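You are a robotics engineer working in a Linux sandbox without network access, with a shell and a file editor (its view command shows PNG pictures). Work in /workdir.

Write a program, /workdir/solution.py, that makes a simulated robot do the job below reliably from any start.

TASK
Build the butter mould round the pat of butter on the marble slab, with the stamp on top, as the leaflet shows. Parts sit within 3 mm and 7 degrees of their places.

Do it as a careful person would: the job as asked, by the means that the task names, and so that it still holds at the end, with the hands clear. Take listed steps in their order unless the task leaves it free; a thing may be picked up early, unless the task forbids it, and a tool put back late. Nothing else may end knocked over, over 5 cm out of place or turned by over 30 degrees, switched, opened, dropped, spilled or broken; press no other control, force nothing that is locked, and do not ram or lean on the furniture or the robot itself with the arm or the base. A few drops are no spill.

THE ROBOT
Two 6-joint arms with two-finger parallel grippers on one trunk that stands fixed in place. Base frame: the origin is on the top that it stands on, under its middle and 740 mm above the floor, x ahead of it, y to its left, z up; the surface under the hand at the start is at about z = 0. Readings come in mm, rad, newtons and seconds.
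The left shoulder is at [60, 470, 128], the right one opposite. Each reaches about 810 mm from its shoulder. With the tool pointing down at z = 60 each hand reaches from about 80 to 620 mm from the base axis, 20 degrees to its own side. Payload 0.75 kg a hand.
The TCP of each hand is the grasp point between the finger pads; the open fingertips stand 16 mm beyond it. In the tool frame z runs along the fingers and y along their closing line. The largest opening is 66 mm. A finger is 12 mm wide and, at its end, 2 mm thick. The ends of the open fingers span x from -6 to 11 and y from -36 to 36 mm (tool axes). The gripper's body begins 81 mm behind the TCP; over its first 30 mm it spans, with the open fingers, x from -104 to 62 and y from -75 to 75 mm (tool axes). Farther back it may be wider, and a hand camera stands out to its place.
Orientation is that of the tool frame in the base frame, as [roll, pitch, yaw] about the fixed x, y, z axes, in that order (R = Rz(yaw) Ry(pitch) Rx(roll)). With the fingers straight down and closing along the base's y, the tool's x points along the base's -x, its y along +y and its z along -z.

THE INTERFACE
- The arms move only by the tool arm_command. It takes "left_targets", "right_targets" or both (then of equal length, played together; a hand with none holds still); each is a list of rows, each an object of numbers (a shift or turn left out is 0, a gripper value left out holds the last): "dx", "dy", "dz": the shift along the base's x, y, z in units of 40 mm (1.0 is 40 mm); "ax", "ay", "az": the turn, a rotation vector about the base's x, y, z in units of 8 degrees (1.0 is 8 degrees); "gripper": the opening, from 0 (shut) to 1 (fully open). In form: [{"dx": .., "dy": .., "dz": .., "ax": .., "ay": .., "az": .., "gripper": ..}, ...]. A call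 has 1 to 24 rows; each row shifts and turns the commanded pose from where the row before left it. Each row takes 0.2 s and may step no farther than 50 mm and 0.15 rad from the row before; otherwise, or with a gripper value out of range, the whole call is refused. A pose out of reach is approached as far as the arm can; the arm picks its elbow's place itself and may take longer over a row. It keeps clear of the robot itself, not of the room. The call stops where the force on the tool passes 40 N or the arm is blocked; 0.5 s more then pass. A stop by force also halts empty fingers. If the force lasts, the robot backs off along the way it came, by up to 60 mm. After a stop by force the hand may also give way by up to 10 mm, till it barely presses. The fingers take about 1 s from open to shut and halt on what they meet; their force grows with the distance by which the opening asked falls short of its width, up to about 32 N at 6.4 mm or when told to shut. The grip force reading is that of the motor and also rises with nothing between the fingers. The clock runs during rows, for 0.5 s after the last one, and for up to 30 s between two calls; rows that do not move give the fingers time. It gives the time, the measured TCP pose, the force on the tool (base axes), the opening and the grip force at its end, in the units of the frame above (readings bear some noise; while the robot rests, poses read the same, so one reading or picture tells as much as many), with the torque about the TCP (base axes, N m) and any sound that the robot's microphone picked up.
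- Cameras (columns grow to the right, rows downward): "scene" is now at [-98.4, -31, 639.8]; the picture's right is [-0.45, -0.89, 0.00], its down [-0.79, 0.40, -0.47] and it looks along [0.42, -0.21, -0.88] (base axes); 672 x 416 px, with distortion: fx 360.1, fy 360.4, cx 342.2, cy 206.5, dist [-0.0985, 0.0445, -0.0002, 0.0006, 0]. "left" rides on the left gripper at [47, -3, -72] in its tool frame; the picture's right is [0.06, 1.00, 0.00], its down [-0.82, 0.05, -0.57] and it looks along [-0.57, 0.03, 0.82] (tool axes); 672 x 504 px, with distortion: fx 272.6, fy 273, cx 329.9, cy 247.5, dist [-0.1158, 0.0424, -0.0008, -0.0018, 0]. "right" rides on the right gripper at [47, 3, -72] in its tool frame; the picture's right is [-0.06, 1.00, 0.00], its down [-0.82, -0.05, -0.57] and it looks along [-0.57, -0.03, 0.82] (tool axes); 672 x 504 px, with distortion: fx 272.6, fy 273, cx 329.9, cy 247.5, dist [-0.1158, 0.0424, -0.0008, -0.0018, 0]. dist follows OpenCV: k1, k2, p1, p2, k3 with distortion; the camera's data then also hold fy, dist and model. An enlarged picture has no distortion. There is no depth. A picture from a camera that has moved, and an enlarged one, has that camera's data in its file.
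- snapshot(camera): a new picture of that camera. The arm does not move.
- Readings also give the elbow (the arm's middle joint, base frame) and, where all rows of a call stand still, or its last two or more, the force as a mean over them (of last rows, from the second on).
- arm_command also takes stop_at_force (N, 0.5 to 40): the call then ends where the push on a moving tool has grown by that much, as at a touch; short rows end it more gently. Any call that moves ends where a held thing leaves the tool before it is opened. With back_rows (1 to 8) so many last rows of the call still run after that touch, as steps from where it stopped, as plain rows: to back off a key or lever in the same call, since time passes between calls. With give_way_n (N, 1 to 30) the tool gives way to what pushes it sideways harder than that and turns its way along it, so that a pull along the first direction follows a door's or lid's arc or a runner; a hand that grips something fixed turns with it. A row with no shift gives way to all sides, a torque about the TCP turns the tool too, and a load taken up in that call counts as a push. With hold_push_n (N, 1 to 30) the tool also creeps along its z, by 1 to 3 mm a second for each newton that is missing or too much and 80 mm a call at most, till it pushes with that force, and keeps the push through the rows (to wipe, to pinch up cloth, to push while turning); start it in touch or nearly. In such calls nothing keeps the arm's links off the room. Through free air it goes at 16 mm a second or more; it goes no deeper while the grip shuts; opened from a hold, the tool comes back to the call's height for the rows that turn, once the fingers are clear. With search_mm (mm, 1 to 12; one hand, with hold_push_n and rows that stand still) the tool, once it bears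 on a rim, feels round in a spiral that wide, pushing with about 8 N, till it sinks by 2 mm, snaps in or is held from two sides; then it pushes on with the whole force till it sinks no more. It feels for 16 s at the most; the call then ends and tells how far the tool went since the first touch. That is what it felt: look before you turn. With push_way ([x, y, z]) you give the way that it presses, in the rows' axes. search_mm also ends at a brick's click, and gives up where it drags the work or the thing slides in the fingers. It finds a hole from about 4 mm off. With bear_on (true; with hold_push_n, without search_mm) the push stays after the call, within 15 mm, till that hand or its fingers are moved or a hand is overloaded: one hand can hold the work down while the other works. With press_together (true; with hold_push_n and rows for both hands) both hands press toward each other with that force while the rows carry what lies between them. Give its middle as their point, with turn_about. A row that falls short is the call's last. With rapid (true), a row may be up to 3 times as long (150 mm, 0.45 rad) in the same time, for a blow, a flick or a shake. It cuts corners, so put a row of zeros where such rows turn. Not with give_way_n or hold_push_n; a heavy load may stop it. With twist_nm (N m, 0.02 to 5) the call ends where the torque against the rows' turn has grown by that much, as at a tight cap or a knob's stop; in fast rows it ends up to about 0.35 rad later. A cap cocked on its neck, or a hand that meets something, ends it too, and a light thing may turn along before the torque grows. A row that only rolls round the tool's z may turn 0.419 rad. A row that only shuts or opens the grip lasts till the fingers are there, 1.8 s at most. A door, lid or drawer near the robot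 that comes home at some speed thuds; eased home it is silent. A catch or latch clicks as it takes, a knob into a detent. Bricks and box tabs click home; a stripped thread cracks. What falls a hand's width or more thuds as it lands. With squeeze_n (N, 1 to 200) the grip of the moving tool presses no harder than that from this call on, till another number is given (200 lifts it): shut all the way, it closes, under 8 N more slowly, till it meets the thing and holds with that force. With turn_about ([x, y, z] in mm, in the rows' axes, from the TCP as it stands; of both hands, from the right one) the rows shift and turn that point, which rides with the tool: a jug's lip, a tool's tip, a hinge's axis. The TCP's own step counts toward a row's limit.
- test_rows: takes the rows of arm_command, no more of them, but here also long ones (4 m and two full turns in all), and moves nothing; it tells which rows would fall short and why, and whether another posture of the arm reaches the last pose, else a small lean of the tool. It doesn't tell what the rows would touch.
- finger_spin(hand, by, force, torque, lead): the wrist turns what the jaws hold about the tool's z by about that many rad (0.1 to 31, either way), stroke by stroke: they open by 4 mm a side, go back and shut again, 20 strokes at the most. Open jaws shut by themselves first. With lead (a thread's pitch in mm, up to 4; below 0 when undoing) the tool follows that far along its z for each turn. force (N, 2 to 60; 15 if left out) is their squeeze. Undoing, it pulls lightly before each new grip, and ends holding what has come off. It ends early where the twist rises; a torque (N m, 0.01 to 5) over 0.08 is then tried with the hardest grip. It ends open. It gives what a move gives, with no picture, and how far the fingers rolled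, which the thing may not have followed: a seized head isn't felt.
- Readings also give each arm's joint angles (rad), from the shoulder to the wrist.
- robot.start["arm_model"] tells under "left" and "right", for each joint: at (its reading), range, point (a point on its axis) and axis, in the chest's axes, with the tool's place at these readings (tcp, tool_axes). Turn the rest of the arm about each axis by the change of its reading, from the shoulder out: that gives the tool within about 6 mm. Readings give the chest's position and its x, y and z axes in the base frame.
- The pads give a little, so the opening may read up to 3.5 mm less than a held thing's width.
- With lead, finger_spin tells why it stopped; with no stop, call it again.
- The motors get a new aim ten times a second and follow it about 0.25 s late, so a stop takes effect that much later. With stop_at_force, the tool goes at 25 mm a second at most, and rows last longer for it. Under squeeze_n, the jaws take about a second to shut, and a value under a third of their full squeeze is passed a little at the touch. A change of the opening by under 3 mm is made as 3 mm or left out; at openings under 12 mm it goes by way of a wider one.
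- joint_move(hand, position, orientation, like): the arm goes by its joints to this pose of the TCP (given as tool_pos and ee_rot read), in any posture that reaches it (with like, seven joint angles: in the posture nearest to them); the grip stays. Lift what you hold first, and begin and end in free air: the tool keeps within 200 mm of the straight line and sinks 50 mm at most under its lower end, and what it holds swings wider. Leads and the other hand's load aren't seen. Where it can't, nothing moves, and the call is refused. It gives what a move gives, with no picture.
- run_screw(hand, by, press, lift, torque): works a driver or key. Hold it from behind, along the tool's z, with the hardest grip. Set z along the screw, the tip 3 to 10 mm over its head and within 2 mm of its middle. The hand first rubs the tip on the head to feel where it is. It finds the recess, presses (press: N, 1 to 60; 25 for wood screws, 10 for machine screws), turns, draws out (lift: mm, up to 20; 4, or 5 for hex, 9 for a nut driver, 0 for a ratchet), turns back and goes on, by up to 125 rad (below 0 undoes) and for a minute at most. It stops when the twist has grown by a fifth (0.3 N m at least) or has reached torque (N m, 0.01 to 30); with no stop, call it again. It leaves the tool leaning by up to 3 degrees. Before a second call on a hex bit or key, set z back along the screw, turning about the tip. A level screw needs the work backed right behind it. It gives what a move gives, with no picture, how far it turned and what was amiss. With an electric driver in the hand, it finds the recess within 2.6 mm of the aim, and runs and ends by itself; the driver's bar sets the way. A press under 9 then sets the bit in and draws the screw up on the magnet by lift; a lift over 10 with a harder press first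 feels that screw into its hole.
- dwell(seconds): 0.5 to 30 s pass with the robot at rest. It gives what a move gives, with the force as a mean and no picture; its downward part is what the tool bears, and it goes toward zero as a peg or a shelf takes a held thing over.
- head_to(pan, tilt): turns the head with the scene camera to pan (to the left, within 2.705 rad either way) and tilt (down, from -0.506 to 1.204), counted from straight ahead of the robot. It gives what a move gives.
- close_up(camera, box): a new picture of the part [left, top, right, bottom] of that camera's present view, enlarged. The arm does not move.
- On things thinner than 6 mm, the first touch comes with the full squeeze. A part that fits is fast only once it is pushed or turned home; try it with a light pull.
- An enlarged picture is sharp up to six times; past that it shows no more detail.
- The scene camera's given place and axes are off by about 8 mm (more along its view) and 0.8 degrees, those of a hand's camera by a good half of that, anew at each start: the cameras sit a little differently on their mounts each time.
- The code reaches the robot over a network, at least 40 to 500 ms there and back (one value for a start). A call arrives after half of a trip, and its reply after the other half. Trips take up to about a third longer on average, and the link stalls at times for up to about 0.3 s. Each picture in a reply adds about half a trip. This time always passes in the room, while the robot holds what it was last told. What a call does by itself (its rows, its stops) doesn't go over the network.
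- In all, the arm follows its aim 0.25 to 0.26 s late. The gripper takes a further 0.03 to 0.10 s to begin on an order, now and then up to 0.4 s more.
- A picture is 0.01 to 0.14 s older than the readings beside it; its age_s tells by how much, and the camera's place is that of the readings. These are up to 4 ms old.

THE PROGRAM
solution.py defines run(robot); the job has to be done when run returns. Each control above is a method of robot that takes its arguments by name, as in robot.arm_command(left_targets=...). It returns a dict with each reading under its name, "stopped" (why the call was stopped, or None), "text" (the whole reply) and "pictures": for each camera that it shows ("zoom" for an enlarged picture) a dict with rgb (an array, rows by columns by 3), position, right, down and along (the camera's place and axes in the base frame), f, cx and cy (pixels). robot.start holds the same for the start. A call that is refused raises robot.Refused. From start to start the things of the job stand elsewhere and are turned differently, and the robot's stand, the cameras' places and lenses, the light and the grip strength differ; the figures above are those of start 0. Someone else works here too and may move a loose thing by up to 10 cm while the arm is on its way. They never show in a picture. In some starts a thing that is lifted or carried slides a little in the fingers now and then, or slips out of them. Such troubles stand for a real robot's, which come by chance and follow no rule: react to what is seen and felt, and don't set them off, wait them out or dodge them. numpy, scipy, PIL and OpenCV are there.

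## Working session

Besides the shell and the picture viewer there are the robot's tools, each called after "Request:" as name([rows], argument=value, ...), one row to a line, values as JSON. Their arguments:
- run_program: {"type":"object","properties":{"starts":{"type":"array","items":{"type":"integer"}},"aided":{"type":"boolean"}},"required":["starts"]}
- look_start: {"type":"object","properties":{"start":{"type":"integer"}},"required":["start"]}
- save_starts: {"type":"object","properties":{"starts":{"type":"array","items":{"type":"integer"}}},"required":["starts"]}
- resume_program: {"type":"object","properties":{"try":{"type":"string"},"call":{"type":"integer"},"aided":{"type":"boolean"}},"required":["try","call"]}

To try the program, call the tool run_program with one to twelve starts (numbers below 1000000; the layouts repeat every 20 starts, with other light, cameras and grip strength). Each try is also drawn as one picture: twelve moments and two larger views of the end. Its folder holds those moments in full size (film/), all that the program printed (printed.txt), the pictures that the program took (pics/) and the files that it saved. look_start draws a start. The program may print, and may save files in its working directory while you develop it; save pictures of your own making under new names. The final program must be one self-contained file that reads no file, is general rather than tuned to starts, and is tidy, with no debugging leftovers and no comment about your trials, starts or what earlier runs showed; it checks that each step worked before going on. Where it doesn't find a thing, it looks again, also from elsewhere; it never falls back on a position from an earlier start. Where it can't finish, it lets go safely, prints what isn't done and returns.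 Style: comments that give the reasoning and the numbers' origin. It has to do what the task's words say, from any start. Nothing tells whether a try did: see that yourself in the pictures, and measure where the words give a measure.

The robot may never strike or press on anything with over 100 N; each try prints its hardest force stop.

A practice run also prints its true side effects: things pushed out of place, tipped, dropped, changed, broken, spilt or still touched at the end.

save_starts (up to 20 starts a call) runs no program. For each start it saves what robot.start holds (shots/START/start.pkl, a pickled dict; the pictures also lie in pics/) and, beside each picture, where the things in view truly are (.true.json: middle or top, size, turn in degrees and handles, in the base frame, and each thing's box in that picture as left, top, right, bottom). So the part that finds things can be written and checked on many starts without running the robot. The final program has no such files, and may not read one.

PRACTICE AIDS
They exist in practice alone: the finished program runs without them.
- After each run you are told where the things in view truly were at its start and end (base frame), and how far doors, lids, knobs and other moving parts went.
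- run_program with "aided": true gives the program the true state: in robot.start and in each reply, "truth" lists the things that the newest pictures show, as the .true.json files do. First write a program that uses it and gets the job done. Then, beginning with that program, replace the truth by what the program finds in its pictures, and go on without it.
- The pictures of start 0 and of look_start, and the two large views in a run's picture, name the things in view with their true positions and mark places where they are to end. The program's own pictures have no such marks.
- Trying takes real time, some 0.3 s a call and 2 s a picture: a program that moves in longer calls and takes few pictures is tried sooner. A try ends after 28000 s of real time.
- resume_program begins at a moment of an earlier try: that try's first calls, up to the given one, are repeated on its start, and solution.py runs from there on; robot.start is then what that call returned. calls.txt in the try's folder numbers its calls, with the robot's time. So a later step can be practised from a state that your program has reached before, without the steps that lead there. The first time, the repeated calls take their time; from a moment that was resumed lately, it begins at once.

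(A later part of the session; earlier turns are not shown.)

```bash
cd /workdir; cat dev/c_fit.py
```

```text
from b_shapes import *
# ======================================================================
# Measuring poses: the edges of the shapes are fitted to the pictures
# ======================================================================


class Body:
    """Something rigid at the pose T.  With a parent it rides on that, at the pose 'mount' in it."""

    held = False

    def __init__(self, name, shape=None, T=None, parent=None, mount=None):
        self.name, self.shape, self.parent, self.mount = name, shape, parent, mount
        self.T = np.eye(4) if T is None else T

    @property
    def place(self):
        return self.T if self.parent is None else self.parent.place @ self.mount

    @property
    def root(self):
        return self if self.parent is None else self.parent.root


class View:
    """One picture, and the body that stands for its camera (x right, y down, z along)."""

    def __init__(self, picture, camera):
        self.camera = camera
        self.rgb = np.asarray(picture["rgb"], np.float32)
        self.focal = np.array([picture["f"], picture.get("fy", picture["f"])], float)
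        self.centre = np.array([picture["cx"], picture["cy"]], float)
        self.dist = np.array(picture.get("dist", np.zeros(5)), float)

    def shrunk(self, step):
        """The same view with fewer pixels, by this factor each way."""
        h, w = (n // step for n in self.rgb.shape[:2])
        rgb = cv2.resize(self.rgb[:h * step, :w * step], (w, h), interpolation=cv2.INTER_AREA)
        (f, fy), (cx, cy) = self.focal / step, (self.centre + 0.5) / step - 0.5
        return View(dict(rgb=rgb, f=f, fy=fy, cx=cx, cy=cy, dist=self.dist), self.camera)

    def project(self, points):
        p = apply(inv(self.camera.place), points)
        xy = p[..., :2] / np.maximum(p[..., 2:], 1.0)
        x, y = np.clip(xy[..., 0], -3, 3), np.clip(xy[..., 1], -3, 3)
        k1, k2, p1, p2, k3 = self.dist
        r2 = x * x + y * y
        k = 1 + r2 * (k1 + r2 * (k2 + r2 * k3))
        bent = np.stack([x * k + 2 * p1 * x * y + p2 * (r2 + 2 * x * x),
                         y * k + p1 * (r2 + 2 * y * y) + 2 * p2 * x * y], -1)
        return bent * self.focal + self.centre

    def rays(self, pixels):
        K = np.array([[self.focal[0], 0, self.centre[0]], [0, self.focal[1], self.centre[1]], [0, 0, 1]])
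        xy = cv2.undistortPoints(np.asarray(pixels, float).reshape(-1, 1, 2), K, self.dist)[:, 0]
        return unit(np.c_[xy, np.ones(len(xy))] @ self.camera.place[:3, :3].T)

    def on_level(self, pixels, z):
        """Where the rays through these pixels meet the level z."""
        eye, d = self.camera.place[:3, 3], self.rays(pixels)
        return eye + d * ((z - eye[2]) / np.minimum(d[:, 2], -0.02))[:, None]

    def inside(self, pixels, margin=0):
        size = np.array(self.rgb.shape[1::-1]) - 1
        return np.all((pixels >= margin) & (pixels <= size - margin), -1)

    def colours(self, pixels):
        pixels = np.asarray(pixels, np.float32)
        return cv2.remap(self.rgb, pixels[..., 0], pixels[..., 1], cv2.INTER_LINEAR,
                         borderMode=cv2.BORDER_REPLICATE)


def tint(rgb):
    """Two colour ratios and, with less weight because shade changes it, the brightness; all as logs."""
    v = np.log(np.maximum(rgb, 0) + 6.0)
    return np.stack([v[..., 0] - v[..., 1], v[..., 1] - v[..., 2], 0.3 * v[..., 1]], -1)


def cast(eye, rays, bodies):
    """What each ray meets first: its distance, its colour, and which body (-1: the table)."""
    depth = np.where(rays[:, 2] < -1e-3, -eye[2] / np.minimum(rays[:, 2], -1e-3), 1e5)
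    colour, who = np.full(len(rays), TABLE), np.full(len(rays), -1)
    for k, body in enumerate(bodies):
        shape, back = body.shape, inv(body.place)
        o, d = apply(back, eye), rays @ back[:3, :3].T
        near = np.flatnonzero(np.linalg.norm(np.cross(d, shape.middle - o), axis=1) < shape.radius)
        if not len(near):
            continue
        slope = d[near] @ shape.planes[:, :3].T
        slope[np.abs(slope) < 1e-9] = 1e-9
        t = -(shape.planes[:, :3] @ o + shape.planes[:, 3]) / slope
        enter = np.maximum.reduceat(np.where(slope < 0, t, -1e9), shape.firsts, axis=1)
        leave = np.minimum.reduceat(np.where(slope > 0, t, 1e9), shape.firsts, axis=1)
        enter[(enter > leave) | (enter < 8)] = 1e9      # a camera doesn't see its own housing
        hit = enter.min(1) < depth[near]
        depth[near[hit]], who[near[hit]] = enter.min(1)[hit], k
        colour[near[hit]] = np.array([s.colour for s in shape.solids])[enter.argmin(1)[hit]]
    return depth, colour, who


def outline_points(shape, eye, which, along):
    """Where the edges 'which' appear from the eye (in the shape's frame), and their outward way."""
    E = shape.edges[which]
    a, b, n1, n2, radius = E[:, :3], E[:, 3:6], E[:, 6:9], E[:, 9:12], E[:, 12:13]
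    core = a + (b - a) * along[:, None] - radius * (n1 + n2)
    way = unit(b - a)
    out = unit(np.cross(way, core - eye))
    marked = E[:, 13] > 0
    # Outward is away from the solid; on a marked edge it is where the second face looks.
    out *= np.sign(np.sum(out * np.where(marked[:, None], n2, n1 + n2), 1))[:, None]
    point = core + radius * out
    faces = (np.sum(n1 * (eye - point), 1) > 0).astype(int) + (np.sum(n2 * (eye - point), 1) > 0)
    return point, way, out, marked | (faces == 1)


def expected_edges(view, body, bodies, spacing=7.0):
    """Points on the body's edges that should show in this view, and the change of tint across each."""
    shape, T, eye = body.shape, body.place, view.camera.place[:3, 3]
    which, along = [], []
    for k, e in enumerate(shape.edges):
        marks = np.linspace(0, 1, 17)
        px = view.project(apply(T, e[:3] + np.outer(marks, e[3:6] - e[:3])))
        run = np.r_[0, np.cumsum(np.minimum(np.linalg.norm(np.diff(px, axis=0), axis=1), 80))]
        n = int(np.clip(run[-1] / spacing, 2, 60))
        along.append(np.interp((np.arange(n) + 0.5) / n * run[-1], run, marks))
        which.append(np.full(n, k))
    if not which:
        return None
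    which, along = np.concatenate(which), np.concatenate(along)
    local, way, out, shows = outline_points(shape, apply(inv(T), eye), which, along)
    point, way, out = apply(T, local), way @ T[:3, :3].T, out @ T[:3, :3].T
    px = view.project(point)
    ahead = (point - eye) @ view.camera.place[:3, 2]
    keep = shows & view.inside(px, 5) & (ahead > 15)
    keep &= np.abs(np.sum(way * unit(point - eye), 1)) < 0.96       # not seen end-on
    if not keep.any():
        return None
    which, local, point, way, out, px, ahead = (v[keep] for v in (which, local, point, way, out, px, ahead))
    # One ray just inside the edge and one just outside tell what hides it and what lies behind it.
    mm_per_px = ahead / view.focal[0]
    reach = (0.45 * shape.edges[which, 12] + np.maximum(0.6, 2 * mm_per_px))[:, None]
    depth, colour, who = (v.reshape(2, -1) for v in cast(
        eye, unit(np.vstack([point - reach * out, point + reach * out]) - eye), bodies))
    own = np.linalg.norm(point - eye, axis=1)
    change = TINTS[colour[1]] - TINTS[colour[0]]
    if shape.colour == ROBOT:       # a finger is darker than whatever lies behind it, of whatever colour
        change[:, :2] = 0
    keep = (who[0] == bodies.index(body)) & (colour[0] == shape.colour) & (depth[1] > own - 3 - 2 * reach[:, 0])
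    keep &= (np.linalg.norm(change, axis=1) > 0.13) & ((colour[1] != ROBOT) | (shape.colour == ROBOT))
    if shape.colour == STAMP and body.held:     # on its way in, the boards' edges would pass for its plate's
        keep &= (local[:, 2] > 20) | ~np.isin(colour[1], (WOOD, BUTTER))
    if not keep.any():
        return None
    tangent = unit(view.project(point + 0.3 * way) - px)
    normal = tangent[:, ::-1] * (1, -1)
    normal *= np.sign(np.sum(normal * (view.project(point + 0.3 * out) - px), 1))[:, None]
    crack = (colour[1] != TABLE) & (shape.colour == WOOD)      # may border on a dark gap in the mould
    found = dict(which=which, local=local, px=px, normal=normal, change=change, crack=crack, scale=mm_per_px)
    return {name: v[keep] for name, v in found.items()}


def find_edges(view, marks, reach):
    """Look across each expected edge, up to reach px, for the expected change of tint.

    Gives how far off it lies (px, outward) and whether there is one.
    """
    n, margin = len(marks["px"]), 6
    steps = np.arange(-int(reach.max()) - margin, int(reach.max()) + margin + 1)
    line = marks["px"][:, None] + steps[None, :, None] * marks["normal"][:, None]
    tangent = marks["normal"][:, None, ::-1] * (1, -1)
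    profile = sum(view.colours(line + s * tangent) for s in (-2.4, -1.2, 0, 1.2, 2.4)) / 5
    slope = np.linalg.norm(gaussian_filter1d(profile, 0.9, axis=1, order=1), axis=2)
    tints = tint(gaussian_filter1d(profile, 0.7, axis=1))
    change = np.roll(tints, -3, 1) - np.roll(tints, 3, 1)
    change[..., :2] *= marks["change"][:, :2].any()
    crack = marks["crack"][:, None] & (change[..., 2] < -0.22)
    # Where the two colours differ enough, the far side may also lie in shade, down to a third of its light.
    coloured = np.linalg.norm(marks["change"][:, :2], axis=1, keepdims=True) > 0.15
    change[..., 2] -= coloured * np.clip(change[..., 2] - marks["change"][:, 2:], -0.35, 0)
    size = np.linalg.norm(marks["change"], axis=1)[:, None]
    match = np.sum(change * marks["change"][:, None], 2) / size
    agree = match / np.maximum(np.linalg.norm(change, axis=2), 1e-6)
    peak = (slope >= np.roll(slope, 1, 1)) & (slope > np.roll(slope, -1, 1)) & (slope > 2.5)
    peak &= (np.abs(steps) <= reach[:, None]) & view.inside(line, 2)
    likeness = np.where((match > 0.35 * size) & (agree > 0.6), np.minimum(match / size, 1.2) * agree ** 2, 0)
    score = peak * np.maximum(likeness, 0.4 * crack) * np.sqrt(slope) * np.exp(-0.5 * (steps / reach[:, None]) ** 2)
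    at = np.clip(score.argmax(1), 1, len(steps) - 2)
    before, top, after = (slope[np.arange(n), at + k] for k in (-1, 0, 1))
    fine = 0.5 * (before - after) / np.minimum(before - 2 * top + after, -1e-6)
    return steps[at] + np.clip(fine, -0.5, 0.5), score.max(1) > 0


class Tie:
    """What is known beforehand: 'body' lies at T (in 'base', if given), give or take shift and turn.

    The leeway counts along the axes of the frame 'about' of the body (its own if left out).
    """

    def __init__(self, body, T, shift, turn, base=None, about=None):
        self.body, self.T, self.base = body, T.copy(), base
        self.about = np.eye(4) if about is None else about
        self.leeway = np.r_[np.ones(3) * shift, np.ones(3) * turn * DEG]

    def error(self):
        wanted = self.T if self.base is None else self.base.place @ self.T
        return offset(wanted @ self.about, self.body.place @ self.about) / self.leeway


def twist_map(T):
    """How a small step of a frame (in its own axes) shows in the frame that lies at T in it."""
    R, t = T[:3, :3].T, T[:3, 3]
    return np.block([[R, R @ np.cross(np.eye(3), t).T], [np.zeros((3, 3)), R]])


class Fit:
    """Least squares over the poses of all tied bodies, from the edges of 'targets' in the views."""

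    EDGE_MM, EDGE_PX = 0.08, 0.3        # scatter of one edge point: the shape's, and the picture's

    def __init__(self, views, targets, bodies, ties):
        self.views, self.targets, self.bodies, self.ties = views, targets, bodies, ties
        self.free = list(dict.fromkeys(t.body for t in ties))
        self.size = 6 * len(self.free)
        self.seen = []

    def columns(self, body):
        k = self.free.index(body)
        return slice(6 * k, 6 * k + 6)

    def tie_terms(self):
        H, g = np.zeros((self.size, self.size)), np.zeros(self.size)
        for tie in self.ties:
            J = np.zeros((6, self.size))
            J[:, self.columns(tie.body)] = twist_map(tie.about)
            if tie.base is not None and tie.base.root in self.free:
                root = tie.base.root
                J[:, self.columns(root)] -= twist_map(inv(root.T) @ tie.body.T @ tie.about)
            J /= tie.leeway[:, None]
            H += J.T @ J
            g -= J.T @ tie.error()
        return H, g

    def edge_terms(self, view, body, marks):
        """How far each expected edge point now lies from where it was expected, and its derivatives."""
        point = apply(body.place, marks["local"])
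        px = view.project(point)
        grad = np.stack([np.sum((view.project(point + 0.05 * e) - px) * marks["normal"], 1) / 0.05
                         for e in np.eye(3)], 1)
        J = np.zeros((len(px), self.size))
        for root, sign in ((body.root, 1), (view.camera.root, -1)):
            if root in self.free:
                local = grad @ root.T[:3, :3]
                J[:, self.columns(root)] += sign * np.c_[local, np.cross(apply(inv(root.T), point), local)]
        return np.sum((px - marks["px"]) * marks["normal"], 1), J

    def solve(self, rounds=(60, 30, 14, 7, 4, 3)):
        """Each round looks for the edges anew, at most so many px away, and refits."""
        doubt = np.linalg.inv(self.tie_terms()[0])
        for limit in rounds:
            self.seen = []
            for view, body in itertools.product(self.views, self.targets):
                marks = expected_edges(view, body, self.bodies)
                if marks is not None:
                    J = self.edge_terms(view, body, marks)[1]
                    spread = np.sqrt(np.maximum(np.sum(J @ doubt * J, 1), 0))
                    marks["reach"] = np.clip(2.5 * spread + 2, 3, limit)
                    marks["off"], marks["found"] = find_edges(view, marks, marks["reach"])
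                    self.seen.append((view, body, marks))
            for strict in (0.6, 0.35, 0.2, 0.12):       # stray points count less and less
                H, g = self.tie_terms()
                for view, body, marks in self.seen:
                    moved, J = self.edge_terms(view, body, marks)
                    marks["left"] = marks["off"] - moved
                    sigma = np.hypot(self.EDGE_PX, self.EDGE_MM / marks["scale"])
                    width = np.maximum(1.5 * sigma, strict * marks["reach"])
                    # Points on one edge share their errors, so a long edge counts as about 8 points.
                    share = np.minimum(1, 8 / np.bincount(marks["which"])[marks["which"]])
                    w = share * marks["found"] / (1 + (marks["left"] / width) ** 2) ** 2 * (1.5 / width) ** 2
                    H += J.T * w @ J
                    g += J.T @ (w * marks["left"])
                step = np.linalg.solve(H, g)
                for body in self.free:
                    d = step[self.columns(body)]
                    body.T = body.T @ pose(d[:3], d[3:])
        self.doubt = np.linalg.inv(H)
        return self

    def support(self, body, view=None, slack=0.35):
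        """How many of the body's expected edge points lie within slack mm, and how many were expected."""
        good = total = 0
        for v, b, marks in self.seen:
            if b is body and view in (None, v):
                close = np.abs(marks["left"]) < np.maximum(1.2, slack / marks["scale"])
                good, total = good + np.sum(marks["found"] & close), total + len(close)
        return int(good), total

    def shows(self, body, share=0.5, slack=0.5, view=None):
        good, total = self.support(body, view, slack)
        return good >= max(10, share * total)

    def misses(self, body, share=0.35, view=None):
        """The body should be well in view, but isn't where it was."""
        good, total = self.support(body, view, 0.7)
        return total >= 25 and good < share * total
```

```bash
cd /workdir; cat dev/d_kin.py dev/e_find.py dev/f_arm.py
```

```text
from c_fit import *
# ======================================================================
# The arm's joints
# ======================================================================
ALONG_X = pose(turn=(0, -np.pi / 2, 0)) @ np.diag([-1.0, 1, -1, 1])     # the tool, stretched out along +x


def turn_about(axis, angle):
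    c, s, T = np.cos(angle), np.sin(angle), np.eye(4)
    i, j = (axis + 1) % 3, (axis + 2) % 3
    T[i, i], T[i, j], T[j, i], T[j, j] = c, -s, s, c
    return T


class Joints:
    """Waist, upper arm (from upright), elbow (from straight), and the roll, pitch and roll of the wrist."""

    def __init__(self, model, chest):
        points = np.array(model["point"], float)
        self.shoulder = points[1] + chest
        self.upper = np.linalg.norm(points[3] - points[1])
        self.fore = np.linalg.norm(points[5] - points[3])
        self.hand = np.linalg.norm(np.array(model["tcp"]) - points[5])

    def frames(self, q):
        """The poses of the elbow, the wrist and the tool."""
        T = flat(*self.shoulder) @ turn_about(2, q[0]) @ turn_about(1, q[1] - np.pi / 2)
        elbow = T @ flat(self.upper, 0) @ turn_about(1, q[2])
        wrist = elbow @ flat(self.fore, 0) @ turn_about(0, q[3]) @ turn_about(1, q[4]) @ turn_about(0, q[5])
        return elbow, wrist, wrist @ flat(self.hand, 0) @ ALONG_X

    def tool(self, q):
        return self.frames(q)[2]

    def solve(self, T):
        """The joint angles for a tool pose, elbow up; the elbow comes out straight if it is too far."""
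        d = T[:3, 3] - self.hand * T[:3, 2] - self.shoulder
        far = np.linalg.norm(d)
        bend = min(1.0, (far ** 2 - self.upper ** 2 - self.fore ** 2) / (2 * self.upper * self.fore))
        waist, elbow = np.arctan2(d[1], d[0]), np.arccos(bend)
        upper = np.arccos(d[2] / far) - np.arctan2(self.fore * np.sin(elbow), self.upper + self.fore * bend)
        W = (turn_about(2, waist) @ turn_about(1, upper + elbow - np.pi / 2)).T @ T @ ALONG_X.T
        return np.array([waist, upper, elbow, np.arctan2(W[1, 0], -W[2, 0]), np.arccos(np.clip(W[0, 0], -1, 1)),
                         np.arctan2(W[0, 1], W[0, 2])])
from d_kin import *
# ======================================================================
# Finding things in a whole picture
# ======================================================================
BLUE, PALE, DARK, BROWN, YELLOW = range(5)
FAMILY = np.array([BLUE, PALE, DARK, BROWN, BROWN, YELLOW, DARK, DARK, PALE, PALE])     # of each material
WORK_AREA = np.array([(-120, -480), (640, 480)])        # x and y, from and to: all that the arms reach


def colour_families(view):
    """One mask for each family of colours.  The table is the bluest large area and gives the reference."""
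    tints = tint(cv2.GaussianBlur(view.rgb, (0, 0), 0.6))
    warmth = tints[..., 0] + tints[..., 1]
    tints = tints - np.median(tints[warmth < np.percentile(warmth, 15)], 0)
    shades = np.vstack([TINTS, (0.0, 0.0, -0.13), (0.46, 0.55, -0.25)])       # and table and wood in shadow
    family = np.r_[FAMILY, BLUE, BROWN][np.linalg.norm(tints[:, :, None] - shades, axis=3).argmin(2)]
    return [(family == k).astype(np.float32) for k in range(5)]


def pattern(view, pieces, T):
    """The picture that a group of (shape, pose) pieces at T would make: its corner, and its families."""
    eye = view.camera.place[:3, 3]
    order = sorted(pieces[1:], key=lambda p: -np.linalg.norm(apply(T @ p[1], p[0].middle) - eye))
    hulls = [(view.project(apply(T @ at, s.corners)), FAMILY[s.colour])
             for shape, at in pieces[:1] + order for s in shape.solids]
    everything = np.vstack([h for h, _ in hulls])
    corner = np.floor(everything.min(0)).astype(int) - 5
    canvas = np.full((np.ceil(everything.max(0)).astype(int) + 6 - corner)[::-1], 255, np.uint8)
    for points, family in hulls:
        hull = cv2.convexHull(np.round((points - corner - 0.5) * 16).astype(np.int32))
        cv2.fillConvexPoly(canvas, hull, int(family), cv2.LINE_8, 4)
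    return corner, canvas


def match_around(view, masks, pieces, family, spot, yaws, radius):
    """The best (score, pose) for each yaw within radius px of a spot on the table; 1 is a perfect match.

    Matching colours count for a pose, and the main family running on beyond the outline against it.
    """
    pad, out = 400, []
    centre = view.project([*spot, 0])
    for yaw in yaws:
        corner, canvas = pattern(view, pieces, flat(*spot, 0, yaw))
        ring = (cv2.dilate(np.uint8(canvas != 255), np.ones((7, 7))) > 0) & (canvas == 255)
        (x, y), (h, w) = corner + pad - radius, canvas.shape
        if min(x, y) < 0 or y + h + 2 * radius > masks[0].shape[0] or x + w + 2 * radius > masks[0].shape[1]:
            continue
        families, score = [k for k in np.unique(canvas) if k != 255], 0
        for k in families:
            weight = (canvas == k) / np.sum(canvas == k)
            weight = weight * (1 if len(families) == 1 else 0.7 if k == family else 0.3 / (len(families) - 1))
            if k == family and BLUE not in families:
                weight = weight - 0.6 * ring / ring.sum()
            score = score + cv2.matchTemplate(masks[k][y:y + h + 2 * radius, x:x + w + 2 * radius],
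                                              weight.astype(np.float32), cv2.TM_CCORR)
        _, best, _, at = cv2.minMaxLoc(score)
        out.append((best, flat(*view.on_level([centre + np.array(at) - radius], 0)[0], yaw)))
    return out


def candidates(view, masks, pieces, family, yaws, keep=4):
    """The likeliest poses on the table of a group of pieces, best first, as (score, pose)."""
    area = min(np.sum(pattern(view, pieces, flat(300, 0, 0, yaw))[1] == family) for yaw in (0, np.pi / 2))
    # Seeds: a grid of spots round which there is enough of the right colour.
    window = int(1.5 * np.sqrt(area)) + 24
    amount = cv2.boxFilter(masks[family], -1, (window, window), normalize=False)
    spots = np.array(list(itertools.product(*(np.arange(a, b, 70) for a, b in WORK_AREA.T))), float)
    height = np.mean([apply(at, shape.middle)[2] for shape, at in pieces])
    px = view.project(np.c_[spots, np.full(len(spots), height)])
    padded = [np.pad(m, 400) for m in masks]
    found = []
    for spot, p in zip(spots, px):
        if view.inside(p) and amount[int(p[1]), int(p[0])] > 0.25 * area:
            radius = int(42 * view.focal[0] / np.linalg.norm(np.r_[spot, 0] - view.camera.place[:3, 3]))
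            found += sorted(match_around(view, padded, pieces, family, spot, yaws, radius), key=lambda c: -c[0])[:2]
    best = []
    for _, T in sorted(found, key=lambda c: -c[0]):
        if len(best) < keep and all(np.linalg.norm(offset(T, other) * (1, 1, 1, 0, 0, 60)) > 30 for _, other in best):
            finer = yaw_of(T) + np.arange(-8, 9, 2) * DEG
            best.append(max(match_around(view, padded, pieces, family, T[:2, 3], finer, 8) or [(0, T)],
                            key=lambda c: c[0]))
    return sorted(best, key=lambda c: -c[0])


def unexplained(view, family, bodies):
    """For each pixel, how it speaks for a missing part of this colour being there.

    It is 1 where the colour shows and no known thing accounts for it, and -1 where it doesn't show;
    less than that where a tall thing might hide the part.
    """
    h, w = view.rgb.shape[:2]
    eye, rays = view.camera.place[:3, 3], view.rays(np.stack(np.meshgrid(np.arange(w), np.arange(h)), -1))
    depth, colour, _ = cast(eye, rays, bodies)
    met = eye + rays * depth[:, None]
    counts = (FAMILY[colour] != family) & (colour != PAPER)
    counts &= np.all((met[:, :2] > WORK_AREA[0]) & (met[:, :2] < WORK_AREA[1]), 1)
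    shows = colour_families(view)[family].ravel() > 0
    return np.float32(counts * np.where(shows, 1, np.where(met[:, 2] > 26, -0.3, -1))).reshape(h, w)


def stray_spots(view, shape, bodies):
    """Where the view shows most of a part's colour that no known thing accounts for; up to three places."""
    evidence = np.float32(unexplained(view, FAMILY[shape.colour], bodies) > 0)
    evidence = cv2.morphologyEx(evidence, cv2.MORPH_OPEN, np.ones((3, 3)))
    spots, px_per_mm = [], view.focal[0] / view.camera.place[2, 3]
    for _ in range(3):
        _, most, _, at = cv2.minMaxLoc(cv2.GaussianBlur(evidence, (0, 0), 20 * px_per_mm))
        if most > 0.1:
            spots.append(view.on_level([at], 20)[0])
            cv2.circle(evidence, at, int(shape.radius * px_per_mm), 0, -1)
    return spots


def stray_poses(view, shape, bodies, spot):
    """The poses, with their merits, in which a part near this spot could make the outline that shows.

    Its silhouettes in all attitudes, 15 degrees apart, are laid over the picture; the best are then
    fitted by their edges, which also gives the distance.
    """
    small = view.shrunk(3)
    evidence, found = np.pad(unexplained(small, FAMILY[shape.colour], bodies), 60), []
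    half = np.arange(-90, 90, 15) * DEG
    for angles in itertools.product(2 * np.r_[half, half + 7.5 * DEG] if shape is STAMP_SHAPE else half, half, half):
        T = pose(turn=Rotation.from_euler("xyz", angles).as_rotvec()) @ pose(-shape.middle)
        height = 8 - apply(T, shape.corners)[:, 2].min()
        T = flat(*spot[:2], height) @ T
        corner, canvas = pattern(small, [(shape, np.eye(4))], T)
        if np.all(canvas.shape < np.array(evidence.shape)):
            _, score, _, at = cv2.minMaxLoc(cv2.matchTemplate(evidence, np.float32(canvas != 255), cv2.TM_CCORR))
            there = small.on_level([small.project([*spot[:2], height]) + at - 60 - corner], height)[0]
            found.append((score, flat(*there[:2] - spot[:2]) @ T))
    poses = []
    for _, T in sorted(found, key=lambda c: -c[0])[:40]:
        body = Body("stray", shape, T)
        tie = Tie(body, T, (8, 8, 20), 10, about=pose(shape.middle) @ inv(pose(turn=turn_of(T))))
        good, total = Fit([view], [body], bodies + [body], [tie]).solve((30, 22, 15, 10, 6, 4, 3)).support(body)
        poses.append((good - 0.5 * (total - good), body.T))
    return poses


def align(view, hand, things, riding, step=6, reach=16):
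    """Turn the hand about its camera till the things' colours fall on those of its picture.

    This takes out the errors that are too large for the edges; 'riding' is what moves with the hand.
    """
    h, w = (n // step for n in view.rgb.shape[:2])
    grid = np.stack(np.meshgrid(np.arange(-reach, w + reach), np.arange(-reach, h + reach)), -1)
    pixels, eye, start = (grid + 0.5) * step - 0.5, view.camera.place[:3, 3], hand.T
    own = (cast(eye, view.rays(pixels), riding)[2] >= 0).reshape(grid.shape[:2])[reach:-reach, reach:-reach]
    free = 1 - cv2.dilate(np.uint8(own), np.ones((3, 3)))
    masks = [cv2.resize(m, (w, h), interpolation=cv2.INTER_AREA) * free for m in colour_families(view)]
    about, tried = view.camera.mount, []
    for roll in np.array([0, -3, 3, -6, 6]) * DEG:
        hand.T = start @ about @ flat(0, 0, 0, roll) @ inv(about)
        family = FAMILY[cast(eye, view.rays(pixels), things)[1]].reshape(grid.shape[:2])
        score = sum(cv2.matchTemplate(np.float32(family == k), masks[k], cv2.TM_CCORR) for k in range(5))
        _, best, _, at = cv2.minMaxLoc(score)
        right, down = (np.array(at) - reach) * step / view.focal
        tried.append((best, hand.T @ about @ pose(turn=(-0.85 * down, 0.85 * right, 0)) @ inv(about)))
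    hand.T = max(tried, key=lambda t: t[0])[1]


HALF_TURN, FULL_TURN = np.arange(0, 180, 10) * DEG, np.arange(0, 360, 10) * DEG
# The leaflet is known by the foot of its card, with table before and beside it.
LEAFLET_FOOT = Shape([box(span(450), (-112, -60), (0, 0.1), TABLE),
                      Solid([(x, y, z + dz) for x in span(420) for y, z in ((-96.5, 0), (-80.5, 30)) for dz in (0, 0.1)],
                            PAPER)])
from e_find import *
# ======================================================================
# Moving an arm
# ======================================================================
DOWN = np.diag([-1.0, 1, -1, 1])        # fingers down, the camera behind them on the -x side
FULL_OPENING = 66.0
# The ranges of the robot's arm model in the angles of Joints, less about 6 degrees for the errors of
# the readings.  The elbow stays 28 degrees short of straight, and the wrist off its straight pose.
LOWEST = np.array([-2.9, -1.4, 0.49, -2.0, 0.3, -2.85])
HIGHEST = np.array([2.9, 1.32, 2.75, 2.0, 2.09, 2.85])
# Turning a joint back costs a jump of the command by twice its play: not worth it for less than this.
WORTH_TURNING = np.array([1.0, 4.0, 1.5, 2.0, 2.0, 2.5]) / 1000
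LIMB = Shape([box((0, 300), span(70), span(76), ROBOT)])


class Setback(Exception):
    """A step didn't go as meant; the job looks at the table again and goes on from what it finds."""


def camera_pose(picture):
    T = pose(picture["position"])
    T[:3, :3] = Rotation.from_matrix(np.c_[picture["right"], picture["down"], picture["along"]]).as_matrix()
    return T


class Arm:
    """An arm, with what has been learnt of its errors.

    skew: offsets of the six joints and of the shoulder's place, between readings and pictures.
    sag, play: a joint rests at its command + sag - play * (the way it last went).
    """

    def __init__(self, robot, name):
        self.robot, self.name = robot, name
        self.joints = Joints(robot.start["arm_model"][name], np.array(robot.start["chest position"]))
        self.skew = np.zeros(9)
        self.skew_doubt = np.diag(np.r_[np.array([1, 1, 1, 2.5, 2.5, 2.5]) * DEG, 10, 10, 3] ** 2)
        self.lag = np.c_[np.zeros(6), np.array([2.5, 13, 4, 3, 4, 2.5]) / 1000]       # sag and play
        self.lag_doubt = np.array([np.diag([0.03, 0.3 * p]) ** 2 for p in self.lag[:, 1]])
        self.way = np.zeros(6)
        self.hand = Body(name + " hand", PALM)
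        self.fingers = [Body(name + " finger", FINGERS[s], parent=self.hand) for s in (-1, 1)]
        self.limbs = [Body(name + " limb", LIMB) for _ in range(2)]
        self.bodies = [self.hand] + self.fingers + self.limbs
        self.load, self.seen = None, False
        self.take(robot.start)
        mount = inv(self.read) @ camera_pose(robot.start["pictures"][name])
        self.camera = Body(name + " camera", parent=self.hand, mount=mount)
        self.command, self.wanted, self.last_seen = self.read, self.hand.T, self.q

    def true_pose(self, q):
        return flat(*self.skew[6:]) @ self.joints.tool(q + self.skew[:6])

    def angles(self, T):
        """The readings at which the hand truly is at T."""
        return self.joints.solve(flat(*-self.skew[6:]) @ T) - self.skew[:6]

    def reaches(self, T):
        q = self.angles(T)
        return bool(np.all((q > LOWEST) & (q < HIGHEST)) and q[2] + self.skew[2] > 0.3)

    def take(self, reply):
        """Bring the model of the arm, and of what it holds, up to these readings."""
        self.read = pose(reply[self.name + "_tool_pos"])
        self.read[:3, :3] = Rotation.from_euler("xyz", reply[self.name + "_ee_rot"]).as_matrix()
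        self.q, self.width = self.joints.solve(self.read), reply[self.name + "_width"]
        before, self.hand.T = self.hand.T, self.true_pose(self.q)
        if self.load is not None:
            self.load.T = self.hand.T @ inv(before) @ self.load.T
        for side, finger in zip((-1, 1), self.fingers):
            finger.mount = flat(0, side * self.width / 2)
        elbow = self.joints.frames(self.q)[0]
        self.limbs[0].T = elbow @ turn_about(1, -self.q[2]) @ flat(-self.joints.upper, 0)
        self.limbs[1].T = elbow

    def skew_slopes(self):
        """How the hand's pose depends on the skew, which gets less sure the farther the arm has gone."""
        gone = min(1.0, 0.06 + np.linalg.norm(self.q - self.last_seen))
        doubt = self.skew_doubt + np.diag(np.r_[np.full(6, 0.007), np.full(3, 1.5)] ** 2) * gone
        T = self.true_pose(self.q)
        J = [offset(T, self.true_pose(self.q + 1e-4 * e)) / 1e-4 for e in np.eye(6)]
        return np.c_[np.array(J).T, np.vstack([T[:3, :3].T, np.zeros((3, 3))])], doubt

    def tie(self, slack=1.0):
        """Where the readings put the hand; most of the doubt is a turn about the wrist."""
        J, doubt = self.skew_slopes()
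        wrist = flat(0, 0, -self.joints.hand)
        spread = 1.5 * slack * np.sqrt(np.diag(twist_map(wrist) @ J @ doubt @ J.T @ twist_map(wrist).T))
        return Tie(self.hand, self.true_pose(self.q), spread[:3], spread[3:] / DEG, about=wrist)

    def learn(self, noise):
        """Take in the hand's pose as pictures have just shown it, with this covariance (a Kalman step)."""
        J, doubt = self.skew_slopes()
        gain = doubt @ J.T @ np.linalg.inv(J @ doubt @ J.T + noise)
        self.skew_doubt = doubt - gain @ J @ doubt
        # The fit has weighed the readings already, so the skew takes up the whole difference.
        gain = doubt @ J.T @ np.linalg.inv(J @ doubt @ J.T)
        for _ in range(3):
            self.skew = self.skew + gain @ offset(self.true_pose(self.q), self.hand.T)
        self.last_seen, self.seen = self.q, True

    def learn_lag(self, before, command, travel):
        """Take in where each joint has come to rest against its command (a Kalman step for each).

        The sag wanders as the command travels (mm), most in the elbow, and changes with the posture.
        """
        wander = np.array([2, 2.5, 4, 1.5, 3, 2]) / 1000 * min(1, 0.4 + travel / 60)
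        self.lag_doubt[:, 0, 0] += wander ** 2 + 0.012 ** 2 * min(np.linalg.norm(self.q - before), 1) ** 2
        for j in range(6):
            h = np.array([1, -self.way[j]])
            miss = self.q[j] - command[j] - h @ self.lag[j]
            # A joint that stood still tells something only if it should have moved.
            if (self.q[j] - before[j]) * self.way[j] > 0.001 or miss * self.way[j] < 0:
                gain = self.lag_doubt[j] @ h / (h @ self.lag_doubt[j] @ h + 0.002 ** 2)
                self.lag[j] += gain * miss
                self.lag_doubt[j] -= np.outer(gain, h @ self.lag_doubt[j])
        self.lag[:, 1] = np.clip(self.lag[:, 1], 0.001, 0.03)

    def rows_to(self, T):
        """The rows, each within the robot's limits, that take the command on to T."""
        step = np.r_[T[:3, 3] - self.command[:3, 3], turn_of(T @ inv(self.command))]
        n = int(max(np.linalg.norm(step[:3]) / 48, np.linalg.norm(step[3:]) / 0.145)) + 1
        self.command = T
        values = step / n / np.repeat((40, 8 * DEG), 3)
        return [dict(zip(("dx", "dy", "dz", "ax", "ay", "az"), map(float, values)))] * n

    def send(self, rows, **options):
        for first in range(0, len(rows), 24):
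            reply = self.robot.arm_command(**{self.name + "_targets": rows[first:first + 24]}, **options)
            self.take(reply)
            trouble = reply["stopped"] or next((key for key in reply if "out of reach" in key), None)
            if self.load is not None and self.width < 3:
                trouble = trouble or "its fingers are empty"
            if trouble:
                # The robot now commands the pose that it has got to.
                self.command, self.wanted = self.read, self.hand.T
                self.lag[:, 0], self.lag_doubt[:, 0, 0] = 0, 0.02 ** 2
                raise Setback(f"the {self.name} arm stopped: {trouble}")

    def follow(self, path, touching=False, rest=0):
        """Go through a list of joint readings, one a row, the first being where the way starts.

        Each joint's command leads by its play, so that it arrives in spite of its friction.
        """
        rows, before, turned, travel = [], self.q, path[0].copy(), 0
        for k, q in enumerate(path[1:], 1):
            ahead = path[min(k + 3, len(path) - 1)]
            moves = ((ahead - turned) * self.way > 0) | (np.abs(ahead - turned) > WORTH_TURNING)
            self.way[moves], turned[moves] = np.sign(ahead - turned)[moves], ahead[moves]
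            command = q - self.lag[:, 0] + self.lag[:, 1] * self.way
            T = self.joints.tool(command)
            travel += np.linalg.norm((T - self.command)[:3, 3])
            rows += self.rows_to(T)
        self.send(rows + [{}] * rest)
        self.wanted = self.true_pose(path[-1])
        if not touching:
            self.learn_lag(before, command, travel)

    def move(self, T, speed=40.0, touching=False):
        """Take the hand straight to T at up to this speed (mm/s); it ends slowly, as that scatters less.

        In touch with something the way starts at the last aim, so that the push is kept.
        """
        start = self.wanted if touching else self.hand.T
        step = offset(start, T)
        length = max(np.linalg.norm(step[:3]), 200 * np.linalg.norm(step[3:]), 0.01)
        left = [0.0]
        while left[-1] < length:
            left.append(left[-1] + min(0.2 * speed, 0.5 + 0.8 * left[-1]))
        path = [self.angles(blend(T, start, d / left[-1])) for d in reversed(left)]
        self.follow(path if touching else [self.q] + path[1:], touching)

    def swing(self, stations):
        """Go by the joints through the given readings, starting and ending softly."""
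        marks = np.array([self.q] + list(stations))
        fine = np.vstack([np.linspace(a, b, 20, endpoint=False) for a, b in zip(marks, marks[1:])] + [marks[-1]])
        tools = [self.joints.tool(q) for q in fine]
        steps = np.array([offset(a, b) for a, b in zip(tools, tools[1:])])
        # A row takes 0.2 s: at most 200 mm/s and 0.65 rad/s.
        effort = np.r_[0, np.cumsum(np.maximum(np.linalg.norm(steps[:, :3], axis=1) / 40,
                                               np.linalg.norm(steps[:, 3:], axis=1) / 0.13) + 1e-6)]
        pace = np.r_[0.2, 0.5, 0.8, np.ones(max(0, int(np.ceil(effort[-1] - 3)))), 0.7, 0.45, 0.25, 0.1]
        at = np.r_[0, np.cumsum(pace)] / pace.sum() * effort[-1]
        self.follow(list(np.array([np.interp(at, effort, fine[:, j]) for j in range(6)]).T), rest=1)

    def grip(self, opening, **options):
        """Set the fingers.  The joints' commands first go to where they rest, so that the hand doesn't spring."""
        rest = self.joints.tool(self.q - self.lag[:, 0])
        rows = self.rows_to(rest) + [{}, {"gripper": float(np.clip(opening / FULL_OPENING, 0, 1))}, {}]
        self.way, self.wanted = np.zeros(6), self.hand.T
        self.send(rows, **options)
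```

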